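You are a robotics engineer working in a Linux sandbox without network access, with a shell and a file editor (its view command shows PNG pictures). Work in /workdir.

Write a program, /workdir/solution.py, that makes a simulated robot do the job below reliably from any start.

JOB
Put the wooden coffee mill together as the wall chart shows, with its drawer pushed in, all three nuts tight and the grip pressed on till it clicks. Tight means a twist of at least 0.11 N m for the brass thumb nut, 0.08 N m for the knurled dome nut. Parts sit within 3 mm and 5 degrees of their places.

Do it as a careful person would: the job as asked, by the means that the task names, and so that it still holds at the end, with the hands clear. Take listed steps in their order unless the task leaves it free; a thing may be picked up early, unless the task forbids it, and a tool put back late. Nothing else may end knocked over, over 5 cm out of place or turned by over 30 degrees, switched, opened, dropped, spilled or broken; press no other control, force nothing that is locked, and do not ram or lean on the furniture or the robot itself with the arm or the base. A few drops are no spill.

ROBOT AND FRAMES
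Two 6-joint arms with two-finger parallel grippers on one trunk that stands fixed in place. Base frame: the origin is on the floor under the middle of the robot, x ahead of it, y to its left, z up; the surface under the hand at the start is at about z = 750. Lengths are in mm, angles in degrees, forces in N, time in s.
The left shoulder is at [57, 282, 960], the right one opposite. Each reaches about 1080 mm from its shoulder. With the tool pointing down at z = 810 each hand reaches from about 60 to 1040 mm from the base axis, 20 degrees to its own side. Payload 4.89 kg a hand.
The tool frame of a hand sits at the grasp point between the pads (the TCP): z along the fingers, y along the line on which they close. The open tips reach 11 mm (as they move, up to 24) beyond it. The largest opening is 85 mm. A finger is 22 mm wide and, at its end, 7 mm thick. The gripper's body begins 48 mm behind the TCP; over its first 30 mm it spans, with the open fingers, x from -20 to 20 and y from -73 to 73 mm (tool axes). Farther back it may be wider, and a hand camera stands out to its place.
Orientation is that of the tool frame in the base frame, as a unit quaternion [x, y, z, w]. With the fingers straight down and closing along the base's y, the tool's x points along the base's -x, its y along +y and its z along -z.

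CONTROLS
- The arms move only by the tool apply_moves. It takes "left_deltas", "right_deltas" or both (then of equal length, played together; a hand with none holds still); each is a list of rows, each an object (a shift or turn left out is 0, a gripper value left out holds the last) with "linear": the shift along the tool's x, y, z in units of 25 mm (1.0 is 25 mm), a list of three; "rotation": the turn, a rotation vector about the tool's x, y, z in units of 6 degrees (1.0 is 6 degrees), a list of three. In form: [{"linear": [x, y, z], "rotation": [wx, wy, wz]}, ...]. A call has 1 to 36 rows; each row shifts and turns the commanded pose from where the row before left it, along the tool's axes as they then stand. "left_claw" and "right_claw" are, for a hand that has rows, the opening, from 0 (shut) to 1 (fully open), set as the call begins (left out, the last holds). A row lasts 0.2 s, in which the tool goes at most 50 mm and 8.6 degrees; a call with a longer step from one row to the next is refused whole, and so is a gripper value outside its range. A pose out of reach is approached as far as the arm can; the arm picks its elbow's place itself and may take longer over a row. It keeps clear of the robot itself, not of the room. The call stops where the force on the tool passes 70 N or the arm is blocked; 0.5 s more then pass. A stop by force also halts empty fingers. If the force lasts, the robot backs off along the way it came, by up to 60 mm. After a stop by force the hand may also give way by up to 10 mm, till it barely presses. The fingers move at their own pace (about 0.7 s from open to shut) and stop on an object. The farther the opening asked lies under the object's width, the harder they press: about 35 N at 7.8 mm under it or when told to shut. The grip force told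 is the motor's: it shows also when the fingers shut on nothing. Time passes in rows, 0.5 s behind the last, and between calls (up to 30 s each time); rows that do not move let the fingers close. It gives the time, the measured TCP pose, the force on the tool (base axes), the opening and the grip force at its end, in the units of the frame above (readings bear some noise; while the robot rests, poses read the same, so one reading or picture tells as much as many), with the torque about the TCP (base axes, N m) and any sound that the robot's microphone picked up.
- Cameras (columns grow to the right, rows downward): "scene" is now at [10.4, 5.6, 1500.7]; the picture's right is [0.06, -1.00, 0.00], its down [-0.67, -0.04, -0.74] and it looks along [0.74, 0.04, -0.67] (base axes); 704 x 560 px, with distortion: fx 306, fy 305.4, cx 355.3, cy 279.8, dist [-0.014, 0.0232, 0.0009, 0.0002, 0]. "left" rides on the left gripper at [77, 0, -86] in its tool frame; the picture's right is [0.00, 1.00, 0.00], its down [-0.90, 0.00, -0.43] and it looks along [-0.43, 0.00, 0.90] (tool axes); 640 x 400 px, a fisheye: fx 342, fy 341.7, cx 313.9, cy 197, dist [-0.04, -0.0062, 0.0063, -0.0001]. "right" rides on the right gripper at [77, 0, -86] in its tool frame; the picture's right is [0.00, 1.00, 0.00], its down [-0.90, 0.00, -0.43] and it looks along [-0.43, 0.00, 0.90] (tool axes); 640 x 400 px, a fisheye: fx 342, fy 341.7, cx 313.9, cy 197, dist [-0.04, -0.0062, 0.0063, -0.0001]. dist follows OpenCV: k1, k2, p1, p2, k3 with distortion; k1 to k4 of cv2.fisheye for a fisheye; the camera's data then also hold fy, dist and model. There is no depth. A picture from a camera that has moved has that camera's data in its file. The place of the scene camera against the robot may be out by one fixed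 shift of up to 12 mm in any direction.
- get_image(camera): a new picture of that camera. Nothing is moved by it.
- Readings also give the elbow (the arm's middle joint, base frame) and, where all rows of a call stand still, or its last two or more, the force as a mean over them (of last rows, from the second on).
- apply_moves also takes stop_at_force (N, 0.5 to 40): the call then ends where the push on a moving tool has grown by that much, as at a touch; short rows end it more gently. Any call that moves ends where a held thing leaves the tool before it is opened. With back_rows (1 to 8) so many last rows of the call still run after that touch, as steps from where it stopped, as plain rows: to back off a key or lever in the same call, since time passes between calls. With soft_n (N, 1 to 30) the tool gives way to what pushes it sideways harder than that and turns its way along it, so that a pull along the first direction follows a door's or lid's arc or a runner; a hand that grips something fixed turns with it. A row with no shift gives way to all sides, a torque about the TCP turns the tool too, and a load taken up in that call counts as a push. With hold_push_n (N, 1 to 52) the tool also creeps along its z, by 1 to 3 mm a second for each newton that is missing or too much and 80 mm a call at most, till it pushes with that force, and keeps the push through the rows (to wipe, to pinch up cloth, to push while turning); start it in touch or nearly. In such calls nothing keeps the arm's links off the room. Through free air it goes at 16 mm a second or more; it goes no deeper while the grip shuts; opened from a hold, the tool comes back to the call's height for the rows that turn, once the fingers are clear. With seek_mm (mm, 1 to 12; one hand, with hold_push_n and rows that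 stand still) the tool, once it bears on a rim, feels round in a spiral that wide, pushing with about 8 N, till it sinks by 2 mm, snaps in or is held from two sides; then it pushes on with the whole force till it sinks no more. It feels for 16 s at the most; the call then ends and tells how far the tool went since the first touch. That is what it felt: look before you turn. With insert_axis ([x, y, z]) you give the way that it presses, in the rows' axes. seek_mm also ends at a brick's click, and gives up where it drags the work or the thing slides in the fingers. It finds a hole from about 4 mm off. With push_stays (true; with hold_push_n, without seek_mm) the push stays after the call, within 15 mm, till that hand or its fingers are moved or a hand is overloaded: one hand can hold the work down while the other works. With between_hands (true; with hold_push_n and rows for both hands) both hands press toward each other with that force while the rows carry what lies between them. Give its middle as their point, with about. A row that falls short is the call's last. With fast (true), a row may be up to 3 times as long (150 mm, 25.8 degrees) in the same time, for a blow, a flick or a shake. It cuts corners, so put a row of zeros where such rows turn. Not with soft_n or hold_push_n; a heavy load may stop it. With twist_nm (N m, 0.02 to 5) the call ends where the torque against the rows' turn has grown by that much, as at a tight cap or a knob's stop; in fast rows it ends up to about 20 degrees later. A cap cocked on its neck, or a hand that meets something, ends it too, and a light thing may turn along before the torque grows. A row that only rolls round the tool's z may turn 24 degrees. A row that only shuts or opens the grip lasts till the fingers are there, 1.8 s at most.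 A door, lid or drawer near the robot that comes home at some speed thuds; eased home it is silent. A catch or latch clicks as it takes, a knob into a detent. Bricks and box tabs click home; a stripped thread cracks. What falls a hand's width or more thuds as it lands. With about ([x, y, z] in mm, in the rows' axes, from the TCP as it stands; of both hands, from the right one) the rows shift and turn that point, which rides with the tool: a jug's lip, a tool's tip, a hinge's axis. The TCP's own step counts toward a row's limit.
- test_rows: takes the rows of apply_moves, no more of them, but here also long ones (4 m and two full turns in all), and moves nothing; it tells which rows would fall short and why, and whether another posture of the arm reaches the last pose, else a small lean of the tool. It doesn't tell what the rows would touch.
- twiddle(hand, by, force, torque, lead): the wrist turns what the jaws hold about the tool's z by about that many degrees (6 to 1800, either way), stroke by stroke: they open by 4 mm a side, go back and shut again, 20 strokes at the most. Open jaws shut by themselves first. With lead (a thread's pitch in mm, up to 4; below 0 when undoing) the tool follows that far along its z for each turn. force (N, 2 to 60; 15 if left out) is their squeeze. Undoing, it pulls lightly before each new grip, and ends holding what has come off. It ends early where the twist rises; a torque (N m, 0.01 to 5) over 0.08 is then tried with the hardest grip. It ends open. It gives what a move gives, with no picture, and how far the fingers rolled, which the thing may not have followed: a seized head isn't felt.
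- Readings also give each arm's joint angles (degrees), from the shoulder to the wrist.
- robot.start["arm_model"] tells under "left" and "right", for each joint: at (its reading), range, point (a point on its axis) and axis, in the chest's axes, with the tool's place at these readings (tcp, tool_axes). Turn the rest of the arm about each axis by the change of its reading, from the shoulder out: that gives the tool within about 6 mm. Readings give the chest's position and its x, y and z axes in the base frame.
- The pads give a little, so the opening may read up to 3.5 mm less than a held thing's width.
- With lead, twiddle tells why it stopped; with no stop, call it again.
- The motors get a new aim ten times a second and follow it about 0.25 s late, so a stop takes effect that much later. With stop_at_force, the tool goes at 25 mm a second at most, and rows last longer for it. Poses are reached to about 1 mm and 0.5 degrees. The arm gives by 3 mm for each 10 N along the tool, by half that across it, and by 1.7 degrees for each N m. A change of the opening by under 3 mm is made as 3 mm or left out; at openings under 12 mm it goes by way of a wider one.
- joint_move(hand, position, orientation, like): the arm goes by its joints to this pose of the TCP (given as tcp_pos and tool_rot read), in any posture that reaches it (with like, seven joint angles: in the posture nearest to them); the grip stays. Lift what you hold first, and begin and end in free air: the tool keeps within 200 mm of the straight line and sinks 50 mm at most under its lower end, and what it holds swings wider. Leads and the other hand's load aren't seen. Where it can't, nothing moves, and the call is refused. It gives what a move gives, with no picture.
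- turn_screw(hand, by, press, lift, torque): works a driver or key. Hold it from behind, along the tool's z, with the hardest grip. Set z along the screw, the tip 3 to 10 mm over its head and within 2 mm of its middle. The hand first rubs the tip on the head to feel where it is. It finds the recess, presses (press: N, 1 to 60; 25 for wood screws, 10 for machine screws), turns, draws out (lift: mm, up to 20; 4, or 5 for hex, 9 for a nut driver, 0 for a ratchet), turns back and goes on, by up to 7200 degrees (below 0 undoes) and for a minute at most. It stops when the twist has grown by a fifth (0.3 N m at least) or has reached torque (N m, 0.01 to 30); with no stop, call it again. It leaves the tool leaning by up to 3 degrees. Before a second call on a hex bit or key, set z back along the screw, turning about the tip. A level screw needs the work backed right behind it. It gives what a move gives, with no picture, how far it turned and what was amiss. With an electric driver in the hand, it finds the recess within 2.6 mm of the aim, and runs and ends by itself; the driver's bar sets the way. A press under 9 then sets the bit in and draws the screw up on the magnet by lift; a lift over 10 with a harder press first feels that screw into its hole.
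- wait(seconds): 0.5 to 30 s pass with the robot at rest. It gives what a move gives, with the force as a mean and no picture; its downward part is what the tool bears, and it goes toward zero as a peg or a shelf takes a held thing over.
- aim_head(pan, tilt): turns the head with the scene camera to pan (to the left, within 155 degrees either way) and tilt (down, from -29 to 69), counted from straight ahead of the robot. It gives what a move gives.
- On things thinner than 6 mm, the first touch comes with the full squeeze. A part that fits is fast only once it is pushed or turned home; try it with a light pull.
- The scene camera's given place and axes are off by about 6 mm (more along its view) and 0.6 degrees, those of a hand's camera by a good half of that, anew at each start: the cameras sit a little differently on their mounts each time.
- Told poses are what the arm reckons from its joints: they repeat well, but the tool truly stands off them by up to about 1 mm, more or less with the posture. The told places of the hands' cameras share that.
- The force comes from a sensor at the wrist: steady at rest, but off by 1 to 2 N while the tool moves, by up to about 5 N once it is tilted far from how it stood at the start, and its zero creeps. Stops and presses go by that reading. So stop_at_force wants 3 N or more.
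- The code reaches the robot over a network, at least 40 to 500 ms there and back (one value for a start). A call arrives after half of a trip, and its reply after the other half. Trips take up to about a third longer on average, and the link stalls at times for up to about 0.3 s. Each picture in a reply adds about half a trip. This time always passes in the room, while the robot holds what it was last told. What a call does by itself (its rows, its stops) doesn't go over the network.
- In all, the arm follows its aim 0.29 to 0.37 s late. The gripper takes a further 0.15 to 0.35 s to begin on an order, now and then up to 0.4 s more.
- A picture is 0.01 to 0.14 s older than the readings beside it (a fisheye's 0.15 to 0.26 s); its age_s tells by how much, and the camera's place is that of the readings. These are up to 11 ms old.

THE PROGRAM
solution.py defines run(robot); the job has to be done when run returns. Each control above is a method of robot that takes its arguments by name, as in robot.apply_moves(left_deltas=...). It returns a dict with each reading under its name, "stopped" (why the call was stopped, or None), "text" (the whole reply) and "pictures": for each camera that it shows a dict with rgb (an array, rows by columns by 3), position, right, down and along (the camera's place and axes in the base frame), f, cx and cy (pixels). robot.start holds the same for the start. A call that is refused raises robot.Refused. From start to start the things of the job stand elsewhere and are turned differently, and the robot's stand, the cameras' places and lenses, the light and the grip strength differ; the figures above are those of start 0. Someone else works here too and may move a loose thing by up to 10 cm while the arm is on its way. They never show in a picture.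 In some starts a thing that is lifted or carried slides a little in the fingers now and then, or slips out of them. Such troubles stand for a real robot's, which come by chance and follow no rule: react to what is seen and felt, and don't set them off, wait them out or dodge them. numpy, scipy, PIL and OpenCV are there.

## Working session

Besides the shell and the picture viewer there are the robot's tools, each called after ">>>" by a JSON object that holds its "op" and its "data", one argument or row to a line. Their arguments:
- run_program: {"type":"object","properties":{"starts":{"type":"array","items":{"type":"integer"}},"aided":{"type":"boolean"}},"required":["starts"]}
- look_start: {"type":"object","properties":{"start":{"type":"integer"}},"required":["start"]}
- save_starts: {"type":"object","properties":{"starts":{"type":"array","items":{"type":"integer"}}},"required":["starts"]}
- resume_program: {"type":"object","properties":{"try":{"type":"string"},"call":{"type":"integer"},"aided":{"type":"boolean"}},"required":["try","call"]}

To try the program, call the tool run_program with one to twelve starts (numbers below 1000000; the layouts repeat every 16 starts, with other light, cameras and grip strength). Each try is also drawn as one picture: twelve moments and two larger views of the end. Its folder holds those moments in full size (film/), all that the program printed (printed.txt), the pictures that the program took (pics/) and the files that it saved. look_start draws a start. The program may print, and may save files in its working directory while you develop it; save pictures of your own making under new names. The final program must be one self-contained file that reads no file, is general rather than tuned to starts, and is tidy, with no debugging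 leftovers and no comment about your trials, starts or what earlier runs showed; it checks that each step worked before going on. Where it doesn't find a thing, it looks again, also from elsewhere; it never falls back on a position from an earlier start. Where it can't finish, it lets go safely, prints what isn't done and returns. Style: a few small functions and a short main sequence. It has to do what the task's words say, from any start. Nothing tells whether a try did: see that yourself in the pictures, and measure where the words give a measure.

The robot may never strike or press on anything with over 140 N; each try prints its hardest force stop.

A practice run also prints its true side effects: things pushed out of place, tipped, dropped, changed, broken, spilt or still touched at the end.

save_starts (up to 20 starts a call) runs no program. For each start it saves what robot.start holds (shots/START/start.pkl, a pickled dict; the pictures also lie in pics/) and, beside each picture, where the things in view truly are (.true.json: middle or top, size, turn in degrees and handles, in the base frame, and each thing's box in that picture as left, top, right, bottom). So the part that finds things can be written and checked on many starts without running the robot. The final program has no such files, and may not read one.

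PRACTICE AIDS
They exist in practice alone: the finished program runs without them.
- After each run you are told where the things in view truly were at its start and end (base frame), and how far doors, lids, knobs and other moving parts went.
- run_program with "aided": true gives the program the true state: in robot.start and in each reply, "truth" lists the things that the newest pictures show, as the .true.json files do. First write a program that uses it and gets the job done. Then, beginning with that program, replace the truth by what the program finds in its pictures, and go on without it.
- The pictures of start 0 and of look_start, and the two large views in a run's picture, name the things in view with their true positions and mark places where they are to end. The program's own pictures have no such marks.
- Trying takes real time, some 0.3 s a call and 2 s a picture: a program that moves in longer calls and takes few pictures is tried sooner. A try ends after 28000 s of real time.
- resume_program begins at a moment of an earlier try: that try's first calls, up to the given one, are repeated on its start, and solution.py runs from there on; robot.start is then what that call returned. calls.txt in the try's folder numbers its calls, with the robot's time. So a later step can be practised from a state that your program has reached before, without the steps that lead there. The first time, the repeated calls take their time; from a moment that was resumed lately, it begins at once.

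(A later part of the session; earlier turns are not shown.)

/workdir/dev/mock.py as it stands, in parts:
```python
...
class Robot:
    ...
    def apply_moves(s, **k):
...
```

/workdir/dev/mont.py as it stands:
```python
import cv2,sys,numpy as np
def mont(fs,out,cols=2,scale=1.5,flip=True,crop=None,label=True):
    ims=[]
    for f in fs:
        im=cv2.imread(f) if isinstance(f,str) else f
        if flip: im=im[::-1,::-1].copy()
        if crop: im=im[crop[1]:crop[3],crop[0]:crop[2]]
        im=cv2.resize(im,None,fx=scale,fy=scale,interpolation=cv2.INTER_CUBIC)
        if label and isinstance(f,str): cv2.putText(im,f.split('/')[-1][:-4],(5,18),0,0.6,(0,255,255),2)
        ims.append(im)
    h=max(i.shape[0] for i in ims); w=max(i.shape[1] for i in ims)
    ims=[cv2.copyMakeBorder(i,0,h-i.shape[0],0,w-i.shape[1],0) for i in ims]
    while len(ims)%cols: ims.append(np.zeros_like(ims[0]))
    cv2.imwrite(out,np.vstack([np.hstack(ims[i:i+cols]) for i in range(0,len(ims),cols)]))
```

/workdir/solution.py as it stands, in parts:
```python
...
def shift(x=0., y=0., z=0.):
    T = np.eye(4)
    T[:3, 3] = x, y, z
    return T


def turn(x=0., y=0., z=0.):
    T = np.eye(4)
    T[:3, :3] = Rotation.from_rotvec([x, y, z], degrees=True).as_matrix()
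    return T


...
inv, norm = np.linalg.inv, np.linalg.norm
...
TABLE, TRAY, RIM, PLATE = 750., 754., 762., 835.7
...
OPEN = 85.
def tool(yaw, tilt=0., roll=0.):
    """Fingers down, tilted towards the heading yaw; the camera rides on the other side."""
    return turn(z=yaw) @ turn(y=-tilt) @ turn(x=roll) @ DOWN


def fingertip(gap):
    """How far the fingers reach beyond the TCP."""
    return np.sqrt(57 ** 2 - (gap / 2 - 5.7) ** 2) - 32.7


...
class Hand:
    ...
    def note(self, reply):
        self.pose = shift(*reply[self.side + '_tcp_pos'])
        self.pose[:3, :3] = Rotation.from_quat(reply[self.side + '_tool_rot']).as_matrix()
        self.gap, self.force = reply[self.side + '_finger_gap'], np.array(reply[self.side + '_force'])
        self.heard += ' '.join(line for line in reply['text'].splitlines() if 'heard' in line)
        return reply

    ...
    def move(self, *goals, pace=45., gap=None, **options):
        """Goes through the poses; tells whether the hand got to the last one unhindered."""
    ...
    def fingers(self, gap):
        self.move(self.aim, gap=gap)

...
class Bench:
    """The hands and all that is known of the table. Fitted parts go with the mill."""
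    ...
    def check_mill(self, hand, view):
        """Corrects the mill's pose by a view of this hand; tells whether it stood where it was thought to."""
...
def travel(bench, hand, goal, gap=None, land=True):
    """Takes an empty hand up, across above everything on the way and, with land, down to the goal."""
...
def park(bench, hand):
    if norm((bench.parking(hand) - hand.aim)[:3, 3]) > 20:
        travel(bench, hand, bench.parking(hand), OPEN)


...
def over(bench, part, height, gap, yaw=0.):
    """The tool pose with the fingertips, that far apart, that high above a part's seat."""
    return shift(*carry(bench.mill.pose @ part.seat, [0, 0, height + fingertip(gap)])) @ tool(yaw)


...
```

>>> {"op": "run_program", "data": {
  "starts": [140,141,142,143,144,145,146,147,148,149]
}}

```text
start 140: the program ran to its end; ended at 1398 s after 481 calls; force stops 0; side effects: none; picture: runs/034_start140/film.png
truly, at the start (base frame, mm): coffee mill body middle [845.0, 75.0, 820.0], turned -92.0 degrees; grounds drawer middle [869.0, 281.0, 773.0], turned -90.0 degrees; black bridge middle [844.0, 187.0, 765.0], turned 0.0 degrees; mill spindle middle [877.0, -165.0, 813.0], turned -90.0 degrees; grinding ring middle [949.0, -161.0, 764.0], turned -90.0 degrees; copper hopper middle [937.0, -63.0, 773.0], turned -90.0 degrees; white spacer middle [767.0, -185.0, 760.0], turned 63.0 degrees; setting wheel middle [820.0, -74.0, 758.0], turned 81.0 degrees; mill crank middle [864.0, -73.0, 765.0], turned -90.0 degrees; brass thumb nut middle [774.0, 309.0, 761.0], turned -90.0 degrees; brass thumb nut middle [774.0, 257.0, 761.0], turned -90.0 degrees; knurled dome nut middle [815.0, -159.0, 764.0], turned -90.0 degrees; wooden crank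 grip middle [710.0, -2.0, 763.0], turned -140.0 degrees; bar spoon middle [775.0, -360.0, 754.0], turned 88.0 degrees
truly, at the end (base frame, mm): coffee mill body middle [739.0, 66.0, 820.0], turned -90.0 degrees; grounds drawer middle [717.0, 66.0, 781.0], turned -90.0 degrees; black bridge middle [739.0, 67.0, 878.0], turned -90.0 degrees; mill spindle middle [739.0, 66.0, 863.0], turned 165.0 degrees; grinding ring middle [739.0, 66.0, 834.0], turned -54.0 degrees; copper hopper middle [740.0, 67.0, 855.0], turned -54.0 degrees; white spacer middle [739.0, 66.0, 890.0], turned -175.0 degrees; setting wheel middle [739.0, 67.0, 900.0], turned 33.0 degrees; mill crank middle [739.0, 33.0, 915.0], turned -90.0 degrees; brass thumb nut middle [739.0, 17.0, 889.0], turned -114.0 degrees; brass thumb nut middle [739.0, 115.0, 889.0], turned -130.0 degrees; knurled dome nut middle [739.0, 66.0, 924.0], turned 149.0 degrees; wooden crank grip middle [739.0, -3.0, 927.0], turned 46.0 degrees; bar spoon middle [775.0, -360.0, 754.0], turned 88.0 degrees
Mishap: the spacer slipped out of the fingers
The coffee mill is put together.

start 141: the program ran to its end; ended at 1210 s after 430 calls; force stops 0; side effects: none; picture: runs/034_start141/film.png
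truly, at the start (base frame, mm): coffee mill body middle [790.0, 70.0, 820.0], turned -90.0 degrees; grounds drawer middle [819.0, 281.0, 773.0], turned -90.0 degrees; black bridge middle [794.0, 187.0, 765.0], turned 0.0 degrees; mill spindle middle [827.0, -165.0, 813.0], turned -90.0 degrees; grinding ring middle [899.0, -161.0, 764.0], turned -90.0 degrees; copper hopper middle [887.0, -63.0, 773.0], turned -90.0 degrees; white spacer middle [715.0, -39.0, 760.0], turned -113.0 degrees; setting wheel middle [765.0, -45.0, 758.0], turned -90.0 degrees; mill crank middle [814.0, -73.0, 765.0], turned -90.0 degrees; brass thumb nut middle [724.0, 309.0, 761.0], turned -90.0 degrees; brass thumb nut middle [724.0, 257.0, 761.0], turned -90.0 degrees; knurled dome nut middle [765.0, -159.0, 764.0], turned -90.0 degrees; wooden crank grip middle [732.0, -112.0, 767.0], turned -29.0 degrees; mug middle [770.0, 395.0, 797.0], turned 110.0 degrees; paper straw middle [773.0, 581.0, 858.0], turned -84.0 degrees; tall glass middle [790.0, 500.0, 825.0], turned -90.0 degrees
truly, at the end (base frame, mm): coffee mill body middle [686.0, 70.0, 820.0], turned -91.0 degrees; grounds drawer middle [664.0, 70.0, 781.0], turned -91.0 degrees; black bridge middle [686.0, 70.0, 878.0], turned -91.0 degrees; mill spindle middle [686.0, 70.0, 863.0], turned -161.0 degrees; grinding ring middle [686.0, 70.0, 834.0], turned -61.0 degrees; copper hopper middle [686.0, 70.0, 855.0], turned -80.0 degrees; white spacer middle [686.0, 70.0, 890.0], turned 149.0 degrees; setting wheel middle [686.0, 70.0, 900.0], turned 165.0 degrees; mill crank middle [686.0, 36.0, 915.0], turned -90.0 degrees; brass thumb nut middle [685.0, 21.0, 889.0], turned -113.0 degrees; brass thumb nut middle [687.0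, 119.0, 889.0], turned -128.0 degrees; knurled dome nut middle [686.0, 70.0, 924.0], turned 171.0 degrees; wooden crank grip middle [686.0, 0.0, 927.0], turned -136.0 degrees; mug middle [770.0, 395.0, 797.0], turned 110.0 degrees; paper straw middle [773.0, 581.0, 858.0], turned -84.0 degrees; tall glass middle [790.0, 500.0, 825.0], turned -90.0 degrees
The coffee mill is put together.

start 142: the program ran to its end; ended at 1342 s after 470 calls; force stops 0; side effects: none; picture: runs/034_start142/film.png
truly, at the start (base frame, mm): coffee mill body middle [790.0, -37.0, 820.0], turned -91.0 degrees; grounds drawer middle [819.0, 181.0, 773.0], turned -90.0 degrees; black bridge middle [794.0, 87.0, 765.0], turned 0.0 degrees; mill spindle middle [827.0, -265.0, 813.0], turned -90.0 degrees; grinding ring middle [899.0, -261.0, 764.0], turned -90.0 degrees; copper hopper middle [887.0, -163.0, 773.0], turned -90.0 degrees; white spacer middle [722.0, -168.0, 760.0], turned -101.0 degrees; setting wheel middle [765.0, -145.0, 758.0], turned -90.0 degrees; mill crank middle [814.0, -173.0, 765.0], turned -90.0 degrees; brass thumb nut middle [724.0, 209.0, 761.0], turned -90.0 degrees; brass thumb nut middle [724.0, 157.0, 761.0], turned -90.0 degrees; knurled dome nut middle [744.0, -275.0, 764.0], turned -120.0 degrees; wooden crank grip middle [735.0, -213.0, 767.0], turned -17.0 degrees; blue ice cream ball middle [813.0, -370.0, 779.0], turned -10.0 degrees; green ice cream ball middle [831.0, -339.0, 779.0], turned -50.0 degrees; bar spoon middle [725.0, -460.0, 754.0], turned 88.0 degrees
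truly, at the end (base frame, mm): coffee mill body middle [686.0, -36.0, 820.0], turned -88.0 degrees; grounds drawer middle [665.0, -36.0, 781.0], turned -88.0 degrees; black bridge middle [687.0, -36.0, 878.0], turned -88.0 degrees; mill spindle middle [687.0, -36.0, 863.0], turned -148.0 degrees; grinding ring middle [686.0, -36.0, 834.0], turned -28.0 degrees; copper hopper middle [686.0, -35.0, 855.0], turned -59.0 degrees; white spacer middle [687.0, -36.0, 890.0], turned -134.0 degrees; setting wheel middle [687.0, -36.0, 900.0], turned 144.0 degrees; mill crank middle [688.0, -70.0, 915.0], turned -89.0 degrees; brass thumb nut middle [688.0, -85.0, 889.0], turned -166.0 degrees; brass thumb nut middle [685.0, 13.0, 889.0], turned -118.0 degrees; knurled dome nut middle [687.0, -36.0, 924.0], turned 144.0 degrees; wooden crank grip middle [688.0, -105.0, 927.0], turned -133.0 degrees; blue ice cream ball middle [813.0, -370.0, 779.0], turned -10.0 degrees; green ice cream ball middle [831.0, -339.0, 779.0], turned -50.0 degrees; bar spoon middle [725.0, -460.0, 754.0], turned 88.0 degrees
Mishap: the drawer slipped out of the fingers
Mishap: the grinding ring slipped out of the fingers
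The coffee mill is put together.

start 143: the program ran to its end; ended at 1279 s after 426 calls; force stops 0; side effects: none; picture: runs/034_start143/film.png
truly, at the start (base frame, mm): coffee mill body middle [842.0, -72.0, 820.0], turned -92.0 degrees; grounds drawer middle [869.0, 131.0, 773.0], turned -90.0 degrees; black bridge middle [844.0, 37.0, 765.0], turned 0.0 degrees; mill spindle middle [877.0, -315.0, 813.0], turned -90.0 degrees; grinding ring middle [949.0, -311.0, 764.0], turned -90.0 degrees; copper hopper middle [937.0, -213.0, 773.0], turned -90.0 degrees; white spacer middle [774.0, -222.0, 760.0], turned -42.0 degrees; setting wheel middle [815.0, -195.0, 758.0], turned -90.0 degrees; mill crank middle [864.0, -223.0, 765.0], turned -90.0 degrees; brass thumb nut middle [774.0, 159.0, 761.0], turned -90.0 degrees; brass thumb nut middle [774.0, 107.0, 761.0], turned -90.0 degrees; knurled dome nut middle [825.0, -288.0, 764.0], turned 79.0 degrees; wooden crank grip middle [779.0, -328.0, 767.0], turned 41.0 degrees; mug middle [820.0, 245.0, 797.0], turned 110.0 degrees; bar spoon middle [775.0, -510.0, 754.0], turned 88.0 degrees; left mill tray middle [844.0, 97.0, 756.0], turned -90.0 degrees
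truly, at the end (base frame, mm): coffee mill body middle [724.0, -81.0, 820.0], turned -91.0 degrees; grounds drawer middle [703.0, -81.0, 781.0], turned -91.0 degrees; black bridge middle [724.0, -81.0, 878.0], turned -91.0 degrees; mill spindle middle [724.0, -81.0, 863.0], turned -160.0 degrees; grinding ring middle [724.0, -81.0, 834.0], turned -60.0 degrees; copper hopper middle [724.0, -81.0, 855.0], turned -46.0 degrees; white spacer middle [724.0, -81.0, 890.0], turned -48.0 degrees; setting wheel middle [724.0, -81.0, 900.0], turned 180.0 degrees; mill crank middle [724.0, -115.0, 915.0], turned -90.0 degrees; brass thumb nut middle [725.0, -32.0, 889.0], turned -67.0 degrees; brass thumb nut middle [724.0, -130.0, 889.0], turned -178.0 degrees; knurled dome nut middle [724.0, -81.0, 924.0], turned 9.0 degrees; wooden crank grip middle [724.0, -151.0, 927.0], turned -118.0 degrees; mug middle [820.0, 245.0, 797.0], turned 110.0 degrees; bar spoon middle [775.0, -510.0, 754.0], turned 88.0 degrees; left mill tray middle [844.0, 97.0, 756.0], turned -90.0 degrees
The coffee mill is put together.

start 144: the program ran to its end; ended at 1347 s after 535 calls; force stops 0; side effects: none; picture: runs/034_start144/film.png
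truly, at the start (base frame, mm): coffee mill body middle [790.0, 120.0, 820.0], turned -90.0 degrees; grounds drawer middle [819.0, 331.0, 773.0], turned -90.0 degrees; black bridge middle [794.0, 237.0, 765.0], turned 0.0 degrees; mill spindle middle [827.0, -115.0, 813.0], turned -90.0 degrees; grinding ring middle [899.0, -111.0, 764.0], turned -90.0 degrees; copper hopper middle [887.0, -13.0, 773.0], turned -90.0 degrees; white spacer middle [723.0, -59.0, 760.0], turned -153.0 degrees; setting wheel middle [746.0, 11.0, 758.0], turned 59.0 degrees; mill crank middle [814.0, -23.0, 765.0], turned -90.0 degrees; brass thumb nut middle [724.0, 359.0, 761.0], turned -90.0 degrees; brass thumb nut middle [724.0, 307.0, 761.0], turned -90.0 degrees; knurled dome nut middle [765.0, -109.0, 764.0], turned -90.0 degrees; wooden crank grip middle [720.0, -118.0, 767.0], turned -62.0 degrees; left mill tray middle [794.0, 297.0, 756.0], turned -90.0 degrees; mug middle [770.0, 445.0, 797.0], turned 110.0 degrees; bar spoon middle [725.0, -310.0, 754.0], turned 88.0 degrees
truly, at the end (base frame, mm): coffee mill body middle [686.0, 117.0, 820.0], turned -90.0 degrees; grounds drawer middle [664.0, 118.0, 781.0], turned -90.0 degrees; black bridge middle [687.0, 118.0, 878.0], turned -90.0 degrees; mill spindle middle [686.0, 118.0, 863.0], turned 69.0 degrees; grinding ring middle [686.0, 118.0, 834.0], turned -60.0 degrees; copper hopper middle [686.0, 118.0, 855.0], turned -15.0 degrees; white spacer middle [686.0, 118.0, 890.0], turned 178.0 degrees; setting wheel middle [687.0, 118.0, 900.0], turned -40.0 degrees; mill crank middle [686.0, 83.0, 915.0], turned -91.0 degrees; brass thumb nut middle [686.0, 166.0, 889.0], turned -49.0 degrees; brass thumb nut middle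 [686.0, 68.0, 889.0], turned 179.0 degrees; knurled dome nut middle [687.0, 117.0, 924.0], turned 47.0 degrees; wooden crank grip middle [686.0, 48.0, 927.0], turned -47.0 degrees; left mill tray middle [794.0, 297.0, 756.0], turned -90.0 degrees; mug middle [770.0, 445.0, 797.0], turned 110.0 degrees; bar spoon middle [725.0, -310.0, 754.0], turned 88.0 degrees
The coffee mill is put together.

start 145: the program ran to its end; ended at 1265 s after 451 calls; force stops 0; side effects: none; picture: runs/034_start145/film.png
truly, at the start (base frame, mm): coffee mill body middle [840.0, -30.0, 820.0], turned -90.0 degrees; grounds drawer middle [869.0, 181.0, 773.0], turned -90.0 degrees; black bridge middle [844.0, 87.0, 765.0], turned 0.0 degrees; mill spindle middle [877.0, -265.0, 813.0], turned -90.0 degrees; grinding ring middle [949.0, -261.0, 764.0], turned -90.0 degrees; copper hopper middle [937.0, -163.0, 773.0], turned -90.0 degrees; white spacer middle [768.0, -266.0, 760.0], turned -77.0 degrees; setting wheel middle [815.0, -145.0, 758.0], turned -90.0 degrees; mill crank middle [864.0, -172.0, 765.0], turned -90.0 degrees; brass thumb nut middle [771.0, 137.0, 761.0], turned -21.0 degrees; brass thumb nut middle [742.0, 63.0, 757.0], turned -92.0 degrees; knurled dome nut middle [823.0, -280.0, 764.0], turned -77.0 degrees; wooden crank grip middle [717.0, -108.0, 763.0], turned -104.0 degrees; bar spoon middle [775.0, -460.0, 754.0], turned 88.0 degrees; blue ice cream ball middle [863.0, -370.0, 779.0], turned -10.0 degrees; green ice cream ball middle [881.0, -338.0, 779.0], turned -50.0 degrees
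truly, at the end (base frame, mm): coffee mill body middle [734.0, -32.0, 820.0], turned -93.0 degrees; grounds drawer middle [713.0, -32.0, 781.0], turned -93.0 degrees; black bridge middle [734.0, -32.0, 878.0], turned -93.0 degrees; mill spindle middle [734.0, -32.0, 863.0], turned 167.0 degrees; grinding ring middle [734.0, -32.0, 834.0], turned -68.0 degrees; copper hopper middle [734.0, -31.0, 855.0], turned -49.0 degrees; white spacer middle [734.0, -32.0, 890.0], turned -93.0 degrees; setting wheel middle [734.0, -32.0, 900.0], turned 167.0 degrees; mill crank middle [732.0, -66.0, 915.0], turned -92.0 degrees; brass thumb nut middle [732.0, -81.0, 889.0], turned 172.0 degrees; brass thumb nut middle [737.0, 17.0, 889.0], turned -127.0 degrees; knurled dome nut middle [733.0, -32.0, 924.0], turned 140.0 degrees; wooden crank grip middle [731.0, -101.0, 927.0], turned 88.0 degrees; bar spoon middle [775.0, -460.0, 754.0], turned 88.0 degrees; blue ice cream ball middle [863.0, -370.0, 779.0], turned -10.0 degrees; green ice cream ball middle [881.0, -338.0, 779.0], turned -50.0 degrees
The coffee mill is put together.

start 146: the program ran to its end; ended at 1376 s after 498 calls; force stops 0; side effects: none; picture: runs/034_start146/film.png
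truly, at the start (base frame, mm): coffee mill body middle [790.0, 70.0, 820.0], turned -90.0 degrees; grounds drawer middle [819.0, 281.0, 773.0], turned -90.0 degrees; black bridge middle [794.0, 187.0, 765.0], turned 0.0 degrees; mill spindle middle [827.0, -165.0, 813.0], turned -90.0 degrees; grinding ring middle [899.0, -161.0, 764.0], turned -90.0 degrees; copper hopper middle [887.0, -63.0, 773.0], turned -90.0 degrees; white spacer middle [766.0, -170.0, 760.0], turned -60.0 degrees; setting wheel middle [764.0, -83.0, 758.0], turned -96.0 degrees; mill crank middle [814.0, -73.0, 765.0], turned -90.0 degrees; brass thumb nut middle [724.0, 309.0, 761.0], turned -90.0 degrees; brass thumb nut middle [724.0, 257.0, 761.0], turned -90.0 degrees; knurled dome nut middle [718.0, -52.0, 764.0], turned -149.0 degrees; wooden crank grip middle [725.0, -173.0, 767.0], turned 77.0 degrees; mug middle [770.0, 395.0, 797.0], turned 110.0 degrees; left mill tray middle [794.0, 247.0, 756.0], turned -90.0 degrees; tall glass middle [790.0, 500.0, 825.0], turned -90.0 degrees
truly, at the end (base frame, mm): coffee mill body middle [681.0, 68.0, 820.0], turned -91.0 degrees; grounds drawer middle [660.0, 69.0, 781.0], turned -91.0 degrees; black bridge middle [681.0, 69.0, 878.0], turned -91.0 degrees; mill spindle middle [681.0, 68.0, 863.0], turned -177.0 degrees; grinding ring middle [681.0, 68.0, 834.0], turned -60.0 degrees; copper hopper middle [680.0, 69.0, 855.0], turned -90.0 degrees; white spacer middle [681.0, 68.0, 890.0], turned -70.0 degrees; setting wheel middle [681.0, 68.0, 900.0], turned -151.0 degrees; mill crank middle [681.0, 34.0, 915.0], turned -90.0 degrees; brass thumb nut middle [682.0, 117.0, 889.0], turned -67.0 degrees; brass thumb nut middle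 [681.0, 19.0, 889.0], turned -180.0 degrees; knurled dome nut middle [681.0, 68.0, 924.0], turned -96.0 degrees; wooden crank grip middle [681.0, -1.0, 927.0], turned 127.0 degrees; mug middle [770.0, 395.0, 797.0], turned 110.0 degrees; left mill tray middle [794.0, 247.0, 756.0], turned -90.0 degrees; tall glass middle [790.0, 500.0, 825.0], turned -90.0 degrees
Mishap: the drawer slipped out of the fingers
Mishap: the spindle is stuck
Mishap: the hopper is not where it was
The coffee mill is put together.

start 147: the program ran to its end; ended at 1348 s after 458 calls; force stops 0; side effects: none; picture: runs/034_start147/film.png
truly, at the start (base frame, mm): coffee mill body middle [790.0, 70.0, 820.0], turned -90.0 degrees; grounds drawer middle [819.0, 281.0, 773.0], turned -90.0 degrees; black bridge middle [794.0, 187.0, 765.0], turned 0.0 degrees; mill spindle middle [827.0, -165.0, 813.0], turned -90.0 degrees; grinding ring middle [899.0, -161.0, 764.0], turned -90.0 degrees; copper hopper middle [887.0, -63.0, 773.0], turned -90.0 degrees; white spacer middle [771.0, -99.0, 760.0], turned -90.0 degrees; setting wheel middle [765.0, -45.0, 758.0], turned -90.0 degrees; mill crank middle [814.0, -73.0, 765.0], turned -90.0 degrees; brass thumb nut middle [724.0, 309.0, 761.0], turned -90.0 degrees; brass thumb nut middle [731.0, 233.0, 761.0], turned 140.0 degrees; knurled dome nut middle [765.0, -159.0, 764.0], turned -90.0 degrees; wooden crank grip middle [674.0, 38.0, 763.0], turned 68.0 degrees; bar spoon middle [725.0, -360.0, 754.0], turned 88.0 degrees; blue ice cream ball middle [813.0, -270.0, 779.0], turned -10.0 degrees; mug middle [770.0, 395.0, 797.0], turned 110.0 degrees
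truly, at the end (base frame, mm): coffee mill body middle [683.0, 66.0, 820.0], turned -93.0 degrees; grounds drawer middle [661.0, 68.0, 781.0], turned -93.0 degrees; black bridge middle [682.0, 67.0, 878.0], turned -94.0 degrees; mill spindle middle [682.0, 66.0, 863.0], turned 179.0 degrees; grinding ring middle [683.0, 66.0, 834.0], turned -64.0 degrees; copper hopper middle [683.0, 67.0, 855.0], turned -49.0 degrees; white spacer middle [683.0, 66.0, 890.0], turned -157.0 degrees; setting wheel middle [683.0, 66.0, 900.0], turned 160.0 degrees; mill crank middle [680.0, 32.0, 915.0], turned -95.0 degrees; brass thumb nut middle [680.0, 17.0, 889.0], turned -111.0 degrees; brass thumb nut middle [686.0, 115.0, 889.0], turned 91.0 degrees; knurled dome nut middle [682.0, 66.0, 924.0], turned 164.0 degrees; wooden crank grip middle [677.0, -3.0, 927.0], turned 151.0 degrees; bar spoon middle [725.0, -360.0, 754.0], turned 88.0 degrees; blue ice cream ball middle [813.0, -270.0, 779.0], turned -10.0 degrees; mug middle [770.0, 395.0, 797.0], turned 110.0 degrees
Mishap: the grip is not where it was
The coffee mill is put together.

start 148: the program ran to its end; ended at 1207 s after 422 calls; force stops 0; side effects: none; picture: runs/034_start148/film.png
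truly, at the start (base frame, mm): coffee mill body middle [790.0, -30.0, 820.0], turned -90.0 degrees; grounds drawer middle [819.0, 181.0, 773.0], turned -90.0 degrees; black bridge middle [794.0, 87.0, 765.0], turned 0.0 degrees; mill spindle middle [827.0, -265.0, 813.0], turned -90.0 degrees; grinding ring middle [899.0, -261.0, 764.0], turned -90.0 degrees; copper hopper middle [887.0, -163.0, 773.0], turned -90.0 degrees; white spacer middle [767.0, -229.0, 760.0], turned -138.0 degrees; setting wheel middle [765.0, -145.0, 758.0], turned -90.0 degrees; mill crank middle [814.0, -173.0, 765.0], turned -90.0 degrees; brass thumb nut middle [724.0, 209.0, 761.0], turned -90.0 degrees; brass thumb nut middle [724.0, 157.0, 761.0], turned -90.0 degrees; knurled dome nut middle [770.0, -268.0, 764.0], turned -147.0 degrees; wooden crank grip middle [726.0, -227.0, 770.0], turned -90.0 degrees; mug middle [770.0, 295.0, 797.0], turned 110.0 degrees; bar spoon middle [725.0, -460.0, 754.0], turned 88.0 degrees; left mill tray middle [794.0, 147.0, 756.0], turned -90.0 degrees
truly, at the end (base frame, mm): coffee mill body middle [683.0, -30.0, 820.0], turned -91.0 degrees; grounds drawer middle [662.0, -29.0, 781.0], turned -91.0 degrees; black bridge middle [683.0, -29.0, 878.0], turned -90.0 degrees; mill spindle middle [683.0, -30.0, 863.0], turned -173.0 degrees; grinding ring middle [683.0, -29.0, 834.0], turned -61.0 degrees; copper hopper middle [683.0, -29.0, 855.0], turned -75.0 degrees; white spacer middle [683.0, -30.0, 890.0], turned 180.0 degrees; setting wheel middle [683.0, -30.0, 900.0], turned 169.0 degrees; mill crank middle [683.0, -64.0, 915.0], turned -89.0 degrees; brass thumb nut middle [684.0, 19.0, 889.0], turned -51.0 degrees; brass thumb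 nut middle [683.0, -79.0, 889.0], turned 160.0 degrees; knurled dome nut middle [683.0, -30.0, 924.0], turned 82.0 degrees; wooden crank grip middle [684.0, -99.0, 927.0], turned -89.0 degrees; mug middle [770.0, 295.0, 797.0], turned 110.0 degrees; bar spoon middle [725.0, -460.0, 754.0], turned 88.0 degrees; left mill tray middle [794.0, 147.0, 756.0], turned -90.0 degrees
The coffee mill is put together.

start 149: the program ran to its end; ended at 1203 s after 419 calls; force stops 0; side effects: none; picture: runs/034_start149/film.png
truly, at the start (base frame, mm): coffee mill body middle [790.0, -30.0, 820.0], turned -90.0 degrees; grounds drawer middle [819.0, 181.0, 773.0], turned -90.0 degrees; black bridge middle [794.0, 87.0, 765.0], turned 0.0 degrees; mill spindle middle [827.0, -265.0, 813.0], turned -90.0 degrees; grinding ring middle [899.0, -261.0, 764.0], turned -90.0 degrees; copper hopper middle [887.0, -163.0, 773.0], turned -90.0 degrees; white spacer middle [785.0, -264.0, 760.0], turned 47.0 degrees; setting wheel middle [765.0, -145.0, 758.0], turned -90.0 degrees; mill crank middle [814.0, -173.0, 765.0], turned -90.0 degrees; brass thumb nut middle [724.0, 209.0, 761.0], turned -90.0 degrees; brass thumb nut middle [726.0, 147.0, 761.0], turned 83.0 degrees; knurled dome nut middle [721.0, -171.0, 764.0], turned 131.0 degrees; wooden crank grip middle [658.0, -233.0, 763.0], turned -179.0 degrees; bar spoon middle [725.0, -460.0, 754.0], turned 88.0 degrees; mug middle [770.0, 295.0, 797.0], turned 110.0 degrees; blue ice cream ball middle [813.0, -370.0, 779.0], turned -10.0 degrees
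truly, at the end (base frame, mm): coffee mill body middle [684.0, -34.0, 820.0], turned -90.0 degrees; grounds drawer middle [663.0, -35.0, 781.0], turned -90.0 degrees; black bridge middle [685.0, -33.0, 878.0], turned -91.0 degrees; mill spindle middle [685.0, -34.0, 864.0], turned -169.0 degrees; grinding ring middle [684.0, -34.0, 834.0], turned -60.0 degrees; copper hopper middle [683.0, -34.0, 855.0], turned -60.0 degrees; white spacer middle [685.0, -34.0, 890.0], turned -56.0 degrees; setting wheel middle [685.0, -34.0, 900.0], turned 171.0 degrees; mill crank middle [684.0, -68.0, 915.0], turned -92.0 degrees; brass thumb nut middle [684.0, -83.0, 889.0], turned -113.0 degrees; brass thumb nut middle [685.0, 15.0, 889.0], turned 45.0 degrees; knurled dome nut middle [685.0, -34.0, 924.0], turned 95.0 degrees; wooden crank grip middle [683.0, -103.0, 927.0], turned -49.0 degrees; bar spoon middle [725.0, -460.0, 754.0], turned 88.0 degrees; mug middle [770.0, 295.0, 797.0], turned 110.0 degrees; blue ice cream ball middle [813.0, -370.0, 779.0], turned -10.0 degrees
The coffee mill is put together.
```

```bash
cd /workdir/runs; cmp ../solution.py 034_start140/solution.py && echo same file; ls 034_start140 034_start140/film; tail -n 22 034_start140/calls.txt | cut -c1-150; grep -c twiddle 034_*/calls.txt; grep twiddle 034_start140/calls.txt | cut -c1-200
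cat > /tmp/chk.py <<'EOF'
import numpy as np
# true end poses as reported: body, drawer, bridge, spindle, ring, hopper, spacer, wheel, crank, nut, nut, dome, grip ; yaws body, drawer, bridge, crank
E = {140: ("739 66 820;717 66 781;739 67 878;739 66 863;739 66 834;740 67 855;739 66 890;739 67 900;739 33 915;739 17 889;739 115 889;739 66 924;739 -3 927", (-90,-90,-90,-90)),
141: ("686 70 820;664 70 781;686 70 878;686 70 863;686 70 834;686 70 855;686 70 890;686 70 900;686 36 915;685 21 889;687 119 889;686 70 924;686 0 927", (-91,-91,-91,-90)),
142: ("686 -36 820;665 -36 781;687 -36 878;687 -36 863;686 -36 834;686 -35 855;687 -36 890;687 -36 900;688 -70 915;688 -85 889;685 13 889;687 -36 924;688 -105 927", (-88,-88,-88,-89)),
143: ("724 -81 820;703 -81 781;724 -81 878;724 -81 863;724 -81 834;724 -81 855;724 -81 890;724 -81 900;724 -115 915;724 -130 889;725 -32 889;724 -81 924;724 -151 927", (-91,-91,-91,-90)),
144: ("686 117 820;664 118 781;687 118 878;686 118 863;686 118 834;686 118 855;686 118 890;687 118 900;686 83 915;686 68 889;686 166 889;687 117 924;686 48 927", (-90,-90,-90,-91)),
145: ("734 -32 820;713 -32 781;734 -32 878;734 -32 863;734 -32 834;734 -31 855;734 -32 890;734 -32 900;732 -66 915;732 -81 889;737 17 889;733 -32 924;731 -101 927", (-93,-93,-93,-92)),
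146: ("681 68 820;660 69 781;681 69 878;681 68 863;681 68 834;680 69 855;681 68 890;681 68 900;681 34 915;681 19 889;682 117 889;681 68 924;681 -1 927", (-91,-91,-91,-90)),
147: ("683 66 820;661 68 781;682 67 878;682 66 863;683 66 834;683 67 855;683 66 890;683 66 900;680 32 915;680 17 889;686 115 889;682 66 924;677 -3 927", (-93,-93,-94,-95)),
148: ("683 -30 820;662 -29 781;683 -29 878;683 -30 863;683 -29 834;683 -29 855;683 -30 890;683 -30 900;683 -64 915;683 -79 889;684 19 889;683 -30 924;684 -99 927", (-91,-91,-90,-89)),
149: ("684 -34 820;663 -35 781;685 -33 878;685 -34 864;684 -34 834;683 -34 855;685 -34 890;685 -34 900;684 -68 915;684 -83 889;685 15 889;685 -34 924;683 -103 927", (-90,-90,-91,-92))}
names = 'drawer bridge spindle ring hopper spacer wheel crank nutR nutL dome grip'.split()
want = np.array([[-22,0,781],[0,0,878],[0,0,863.5],[0,0,834],[0,0,855],[0,0,890],[0,0,900],[0,-34,915],[0,-49,889],[0,49,889],[0,0,924],[0,-69,927]], float)
for s, (t, yaws) in E.items():
    P = np.array([r.split() for r in t.split(';')], float); a = np.radians(yaws[0] + 90); R = np.array([[np.cos(a), -np.sin(a), 0], [np.sin(a), np.cos(a), 0], [0, 0, 1]])
    e = np.linalg.norm((P[1:] - [*P[0, :2], 0]) @ R - want, axis=1)
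    print(s, 'worst %.1f mm (%s)' % (e.max(), names[e.argmax()]), 'worst yaw', max(abs(y - yaws[0]) for y in yaws))
EOF
python3 /tmp/chk.py
```

```text
same file
034_start140:
calls.txt
film
film.png
pics
printed.txt
solution.py

034_start140/film:
00_0s.png
01_32s.png
02_101s.png
03_129s.png
04_188s.png
05_237s.png
06_328s.png
07_456s.png
08_754s.png
09_931s.png
10_1281s.png
11_1398s.png
460 1360.1 s apply_moves
461 1361.4 s apply_moves
462 1364.3 s apply_moves
463 1365.6 s apply_moves
464 1365.8 s get_image
465 1370.3 s apply_moves
466 1371.4 s apply_moves
467 1374.0 s apply_moves
468 1375.5 s apply_moves
469 1375.8 s get_image
470 1378.4 s apply_moves
471 1380.3 s apply_moves
472 1382.9 s apply_moves
473 1384.4 s apply_moves
474 1386.2 s apply_moves
475 1387.6 s apply_moves
476 1389.1 s apply_moves
477 1389.3 s get_image
478 1391.5 s apply_moves
479 1394.0 s apply_moves
480 1395.1 s apply_moves
481 1397.9 s apply_moves
034_start140/calls.txt:9
034_start141/calls.txt:9
034_start142/calls.txt:9
034_start143/calls.txt:9
034_start144/calls.txt:9
034_start145/calls.txt:9
034_start146/calls.txt:9
034_start147/calls.txt:9
034_start148/calls.txt:9
034_start149/calls.txt:9
193 456.4 s twiddle
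196 525.2 s twiddle
231 647.9 s twiddle
234 716.0 s twiddle
242 753.9 s twiddle
257 795.7 s twiddle
403 1145.4 s twiddle
406 1213.8 s twiddle
409 1254.0 s twiddle
140 worst 1.4 mm (hopper) worst yaw 0
141 worst 1.6 mm (grip) worst yaw 1
142 worst 1.3 mm (drawer) worst yaw 1
143 worst 1.6 mm (grip) worst yaw 1
144 worst 1.4 mm (bridge) worst yaw 1
145 worst 1.5 mm (drawer) worst yaw 1
146 worst 1.4 mm (hopper) worst yaw 1
147 worst 2.4 mm (grip) worst yaw 2
148 worst 2.2 mm (grip) worst yaw 2
149 worst 1.4 mm (drawer) worst yaw 2
```

View /workdir/runs/034_start147/film.png

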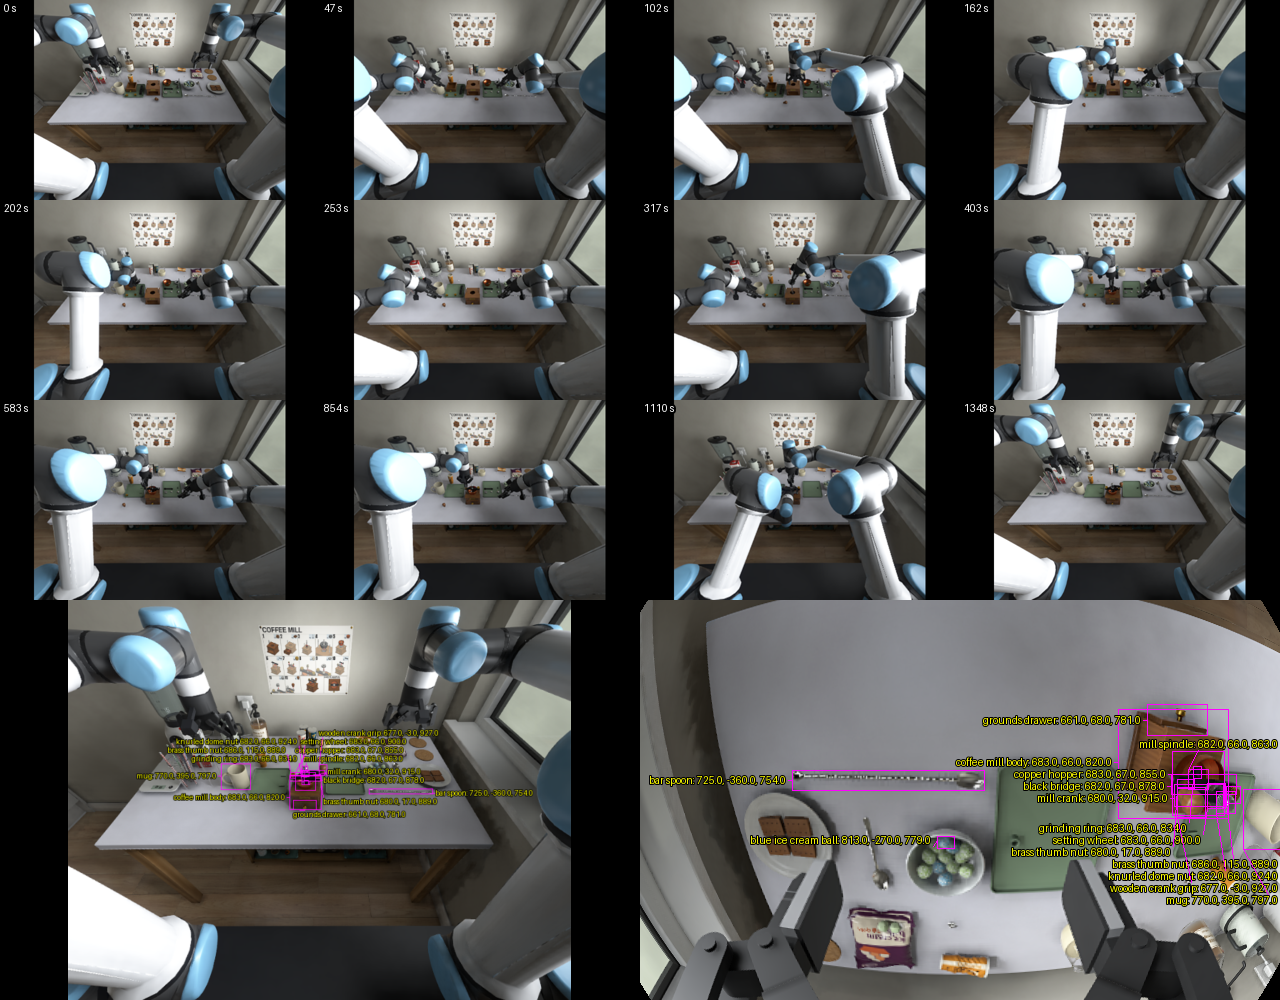

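```bash
cd /tmp; cat > m2.py <<'EOF'
import sys, glob, cv2; sys.path.insert(0, '/workdir/dev')
from mont import mont
ims = []
for s in range(140, 150):
    f = sorted(glob.glob('/workdir/runs/034_start%d/pics/*_[lr]*.png' % s), key=lambda f: int(f.split('/')[-1].split('_')[0]))[-1]
    im = cv2.imread(f)[::-1, ::-1][0:340, 170:490].copy(); cv2.putText(im, str(s), (5, 20), 0, .7, (0, 255, 255), 2); ims.append(im)
mont(ims, '/tmp/m.png', 5, 1.1, flip=False)
EOF
python3 m2.py; cd /workdir/dev; cat x_resume.py; cat x_exp.py | head -40
```

```text
# ---- resume from a pickled step: build.sh x_resume.py after setting RESUME in /workdir/dev/resume.txt ("run call")
import glob, json
RUN, N = open('/workdir/dev/resume.txt').read().split()[:2]
STEPS = int((open('/workdir/dev/resume.txt').read().split() + [99])[2])
STATE = pickle.load(open('/workdir/runs/%s/s%03d.pkl' % (RUN, int(N)), 'rb'))
def _campose(p):
    T = shift(*p['position']); T[:3, :3] = Rotation.from_matrix(np.column_stack([p[k] for k in ('right', 'down', 'along')])).as_matrix(); return T
def _hand_init(s, robot, side):
    s.__dict__.update(STATE['hands'][side == 'right']); s.robot, s.load, s.reply = robot, None, robot.start
    s.__dict__.setdefault('home', shift(560, 250 * s.outward, 1080) @ DOWN); s.note(robot.start)
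    if norm(s.aim - s.pose) > 5: s.aim = s.pose
Hand.__init__ = _hand_init
def survey(bench):
    SPY[0].n = int(N); bench.mill.pose, bench.middle = STATE['mill'], STATE['middle']
    for p, (pose, fitted, seat) in zip(bench.parts, STATE['parts']): p.pose, p.fitted, p.seat = pose, fitted, seat
    for (x, y, z), T in STATE['trays']:
        rims = [Box([s * (x - 3.5), -y, 0], [s * x, y, RIM - TABLE]) for s in (-1, 1)] + [Box([-x, s * (y - 3.5), 0], [x, s * y, RIM - TABLE]) for s in (-1, 1)]
        bench.trays.append((Shape(Box([-x, -y, 0], [x, y, TRAY - TABLE]), *rims), T))
    for side, k, pose in STATE['views']:
        f = sorted(glob.glob('/workdir/runs/%s/pics/*_[lr]*.png' % STATE['run']))[k]; p = json.load(open(f[:-4] + '.json')); p['rgb'] = cv2.imread(f)[..., ::-1].copy()
        h = bench.hands[side == 'right']; bench.first_views.append(View(p, pose, h.white, [(mirrored(finger_boxes(85)), pose @ inv(h.mount))]))
    bench.stands = list(zip((SOCKET, RIBS), STATE.get('stands', [])))
    COUNT[0] = 0
_persist = persist
def persist(bench, step, part):
    if COUNT[0] < STATE['count']: COUNT[0] += 1
    elif COUNT[0] < STATE['count'] + STEPS: _persist(bench, step, part)
def carry_drawer_in(bench, drawer):
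    before, halfway = shift(-160, 0, 12), shift(-120, 0, 12)
    look_at_front(bench, bench.nearer_hand(drawer.pose))
    hand = fetch(bench, drawer, [bench.mill.pose @ shift(-106, 0, 12)])
    travel(bench, hand, bench.mill.pose @ before @ inv(hand.held))
    check_load(hand, hand.look())
    def where(): return (inv(bench.mill.pose) @ hand.pose @ hand.held)[:3, 3]
    for y, z in ((0, 1.5), (0, 2.2), (0, 3), (0, 4), (0, .8), (0, 0), (1.5, 1.5), (3, 1.5), (-1.5, 1.5), (-3, 1.5)):
        way = bench.mill.pose @ shift(0, y, z)
        hand.move(way @ before @ inv(hand.held), pace=5)
        out = [where()]
        for k in range(3):
            ok = hand.move(shift(-120 - where()[0]) @ hand.aim, pace=2, stop_at_force=3.5); out += [where(), hand.force]
            if ok or where()[0] < -145: break
        log('  TRY', y, z, *out)
        hand.move(shift(-160 - where()[0]) @ hand.aim, pace=5)
    hand.look(); log([(t['name'], t['centre'], t['foot_top_z'], t['tilt']) for t in SPY[0].truth if t['name'] in ('grounds drawer', 'coffee mill body')])
    raise SystemError
```

View /tmp/m.png

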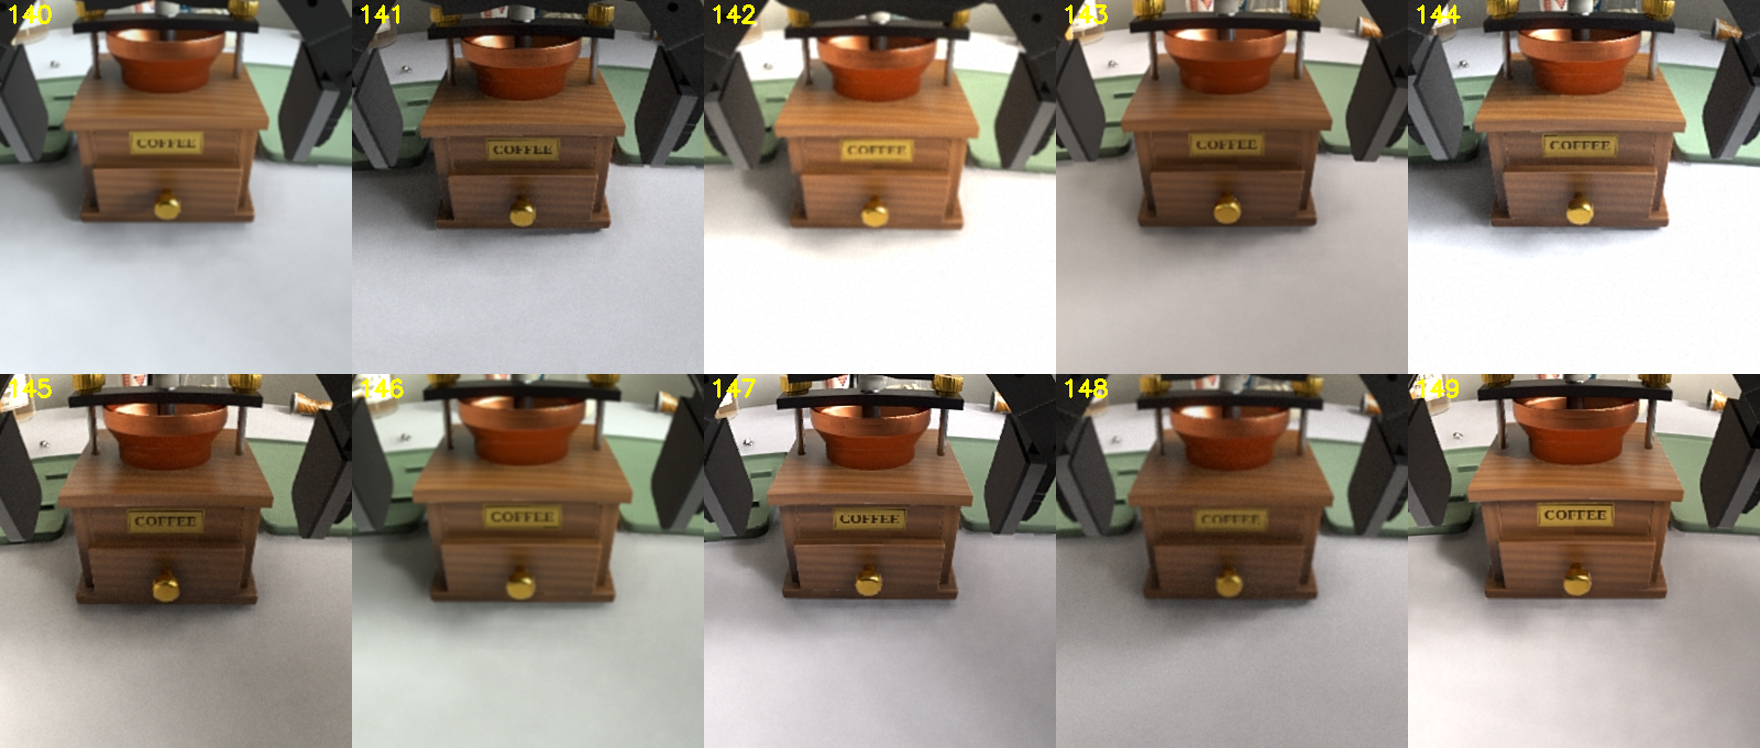

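```bash
cd /workdir/dev; cat > x_probe.py <<'EOF'

# ---- practice only: twists each nut of the finished mill and tells whether it follows
def run(robot):
    seen = {}
    def look(side):
        r = robot.get_image(camera=side)
        for t in r.get('truth', []): seen[t['name'] + ('' if 'thumb' not in t['name'] else ' L' if t['centre'][1] > Y0[0] else ' R')] = t
        return r
    Y0 = [0]; pics = {s: look(s)['pictures'][s] for s in ('left', 'right')}
    class R:
        start = dict(robot.start, pictures=pics); Refused = robot.Refused
        def __getattr__(s, n): return getattr(robot, n)
    bench = Bench(R()); look('scene'); m = seen['coffee mill body']; Y0[0] = m['centre'][1]
    bench.mill.pose = shift(*m['centre'][:2], TABLE) @ turn(z=m['yaw'] + 90)
    crank, dome, grip = bench.parts[-3:]; crank.seat = shift(z=155) @ turn(z=-90); grip.seat = crank.seat @ shift(68, 0, 8.7)
    for p in bench.parts: p.fitted = p.seat
    def yaws(key): look('scene'); look('left'); look('right'); return seen[key]['yaw'], seen['coffee mill body' if 'thumb' in key else 'mill spindle']['yaw']
    def twist(hand, nut, key, need, yaw, height=7.5):
        hand.move(over(bench, nut, height, nut.width, yaw), pace=4, stop_at_force=5); before = yaws(key); hand.fingers(0)
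        t0 = hand.reply[hand.side + '_ft_torque'][2]; out = []
        for k in range(25):
            r = hand.note(robot.apply_moves(**{hand.side + '_deltas': [{'rotation': [0, 0, .5 / 6]}, {}, {}]})); out.append(round(r[hand.side + '_ft_torque'][2] - t0, 3))
            if abs(out[-1]) >= need: break
        hand.aim = hand.pose; hand.fingers(nut.width + 10)
        print(key, 'gap ok' , 'twist after each half degree', out, 'true yaw (nut, what it sits on) before', before, 'after', yaws(key))
        hand.move(shift(z=40) @ hand.aim, pace=10)
    left, right = bench.hands
    park(bench, right); nut = bench.parts[5]
    travel(bench, left, over(bench, nut, 50, nut.width, -90), nut.width + 10); bench.check_mill(left, left.look()); twist(left, nut, 'brass thumb nut L', .11, -90)
    park(bench, left); pinch = shift(8, 22.3, 146) @ tool(0, 80) @ shift(z=-fingertip(74))
    travel(bench, right, over(bench, dome, 50, dome.width, 60), dome.width + 10); bench.check_mill(right, right.look())
    travel(bench, left, bench.mill.pose @ shift(-85) @ pinch, OPEN); left.move(bench.mill.pose @ pinch, pace=5, stop_at_force=5); left.fingers(0)
    twist(right, dome, 'knurled dome nut', .08, 60)
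    left.fingers(OPEN); left.move(bench.mill.pose @ shift(-85) @ pinch, pace=15); park(bench, left)
    travel(bench, right, over(bench, dome, 50, dome.width, 20), dome.width + 10); right.move(over(bench, dome, 4, dome.width, 20), pace=5, stop_at_force=5); right.fingers(0)
    right.move(over(bench, dome, 4, dome.width, 110), pace=4); right.fingers(dome.width + 10); crank.fitted = shift(z=155); grip.fitted = crank.fitted @ shift(68, 0, 8.7); nut = bench.parts[6]
    travel(bench, right, over(bench, nut, 50, nut.width, 90), nut.width + 10); bench.check_mill(right, right.look()); twist(right, nut, 'brass thumb nut R', .11, 90)
EOF
cat p[1-9]*.py x_probe.py > ../solution.py; python3 -m py_compile ../solution.py && echo ok
```

```text
ok
```

>>> {"op": "resume_program", "data": {
  "try": "034_start141",
  "call": 430,
  "aided": true
}}

```text
start 141: the program ran to its end; ended at 1331 s after 91 calls; force stops 0; side effects: none; picture: runs/035_start141/film.png
truly, at the start (base frame, mm): coffee mill body middle [790.0, 70.0, 820.0], turned -90.0 degrees; grounds drawer middle [819.0, 281.0, 773.0], turned -90.0 degrees; black bridge middle [794.0, 187.0, 765.0], turned 0.0 degrees; mill spindle middle [827.0, -165.0, 813.0], turned -90.0 degrees; grinding ring middle [899.0, -161.0, 764.0], turned -90.0 degrees; copper hopper middle [887.0, -63.0, 773.0], turned -90.0 degrees; white spacer middle [715.0, -39.0, 760.0], turned -113.0 degrees; setting wheel middle [765.0, -45.0, 758.0], turned -90.0 degrees; mill crank middle [814.0, -73.0, 765.0], turned -90.0 degrees; brass thumb nut middle [724.0, 309.0, 761.0], turned -90.0 degrees; brass thumb nut middle [724.0, 257.0, 761.0], turned -90.0 degrees; knurled dome nut middle [765.0, -159.0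, 764.0], turned -90.0 degrees; wooden crank grip middle [732.0, -112.0, 767.0], turned -29.0 degrees; mug middle [770.0, 395.0, 797.0], turned 110.0 degrees; paper straw middle [773.0, 581.0, 858.0], turned -84.0 degrees; tall glass middle [790.0, 500.0, 825.0], turned -90.0 degrees
truly, at the end (base frame, mm): coffee mill body middle [686.0, 69.0, 820.0], turned -90.0 degrees; grounds drawer middle [664.0, 69.0, 781.0], turned -90.0 degrees; black bridge middle [686.0, 70.0, 878.0], turned -91.0 degrees; mill spindle middle [686.0, 70.0, 864.0], turned -46.0 degrees; grinding ring middle [686.0, 69.0, 834.0], turned -60.0 degrees; copper hopper middle [686.0, 70.0, 855.0], turned -79.0 degrees; white spacer middle [687.0, 70.0, 890.0], turned -83.0 degrees; setting wheel middle [686.0, 71.0, 900.0], turned -68.0 degrees; mill crank middle [706.0, 99.0, 914.0], turned 55.0 degrees; brass thumb nut middle [686.0, 20.0, 889.0], turned -112.0 degrees; brass thumb nut middle [686.0, 118.0, 889.0], turned -125.0 degrees; knurled dome nut middle [687.0, 71.0, 924.0], turned -74.0 degrees; wooden crank grip middle [726.0, 128.0, 926.0], turned 9.0 degrees; right mill tray middle [819.0, -107.0, 759.0], turned -90.0 degrees; mug middle [770.0, 395.0, 797.0], turned 110.0 degrees; left mill tray middle [794.0, 247.0, 756.0], turned -90.0 degrees
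brass thumb nut L gap ok twist after each half degree [0.09, 0.1, 0.13] true yaw (nut, what it sits on) before (-128.0, -91.0) after (-128.0, -91.0)
knurled dome nut gap ok twist after each half degree [-0.01, 0.0, -0.01, -0.03, -0.01, -0.02, -0.02, -0.03, -0.05, -0.05, -0.04, -0.03, -0.03, -0.04, -0.05, -0.03, -0.05, -0.03, -0.03, 0.0, -0.01, -0.01, 0.01, 0.01, 0.02] true yaw (nut, what it sits on) before (-153.0, -125.0) after (-164.0, -125.0)
brass thumb nut R gap ok twist after each half degree [0.18] true yaw (nut, what it sits on) before (-112.0, -90.0) after (-112.0, -90.0)
```

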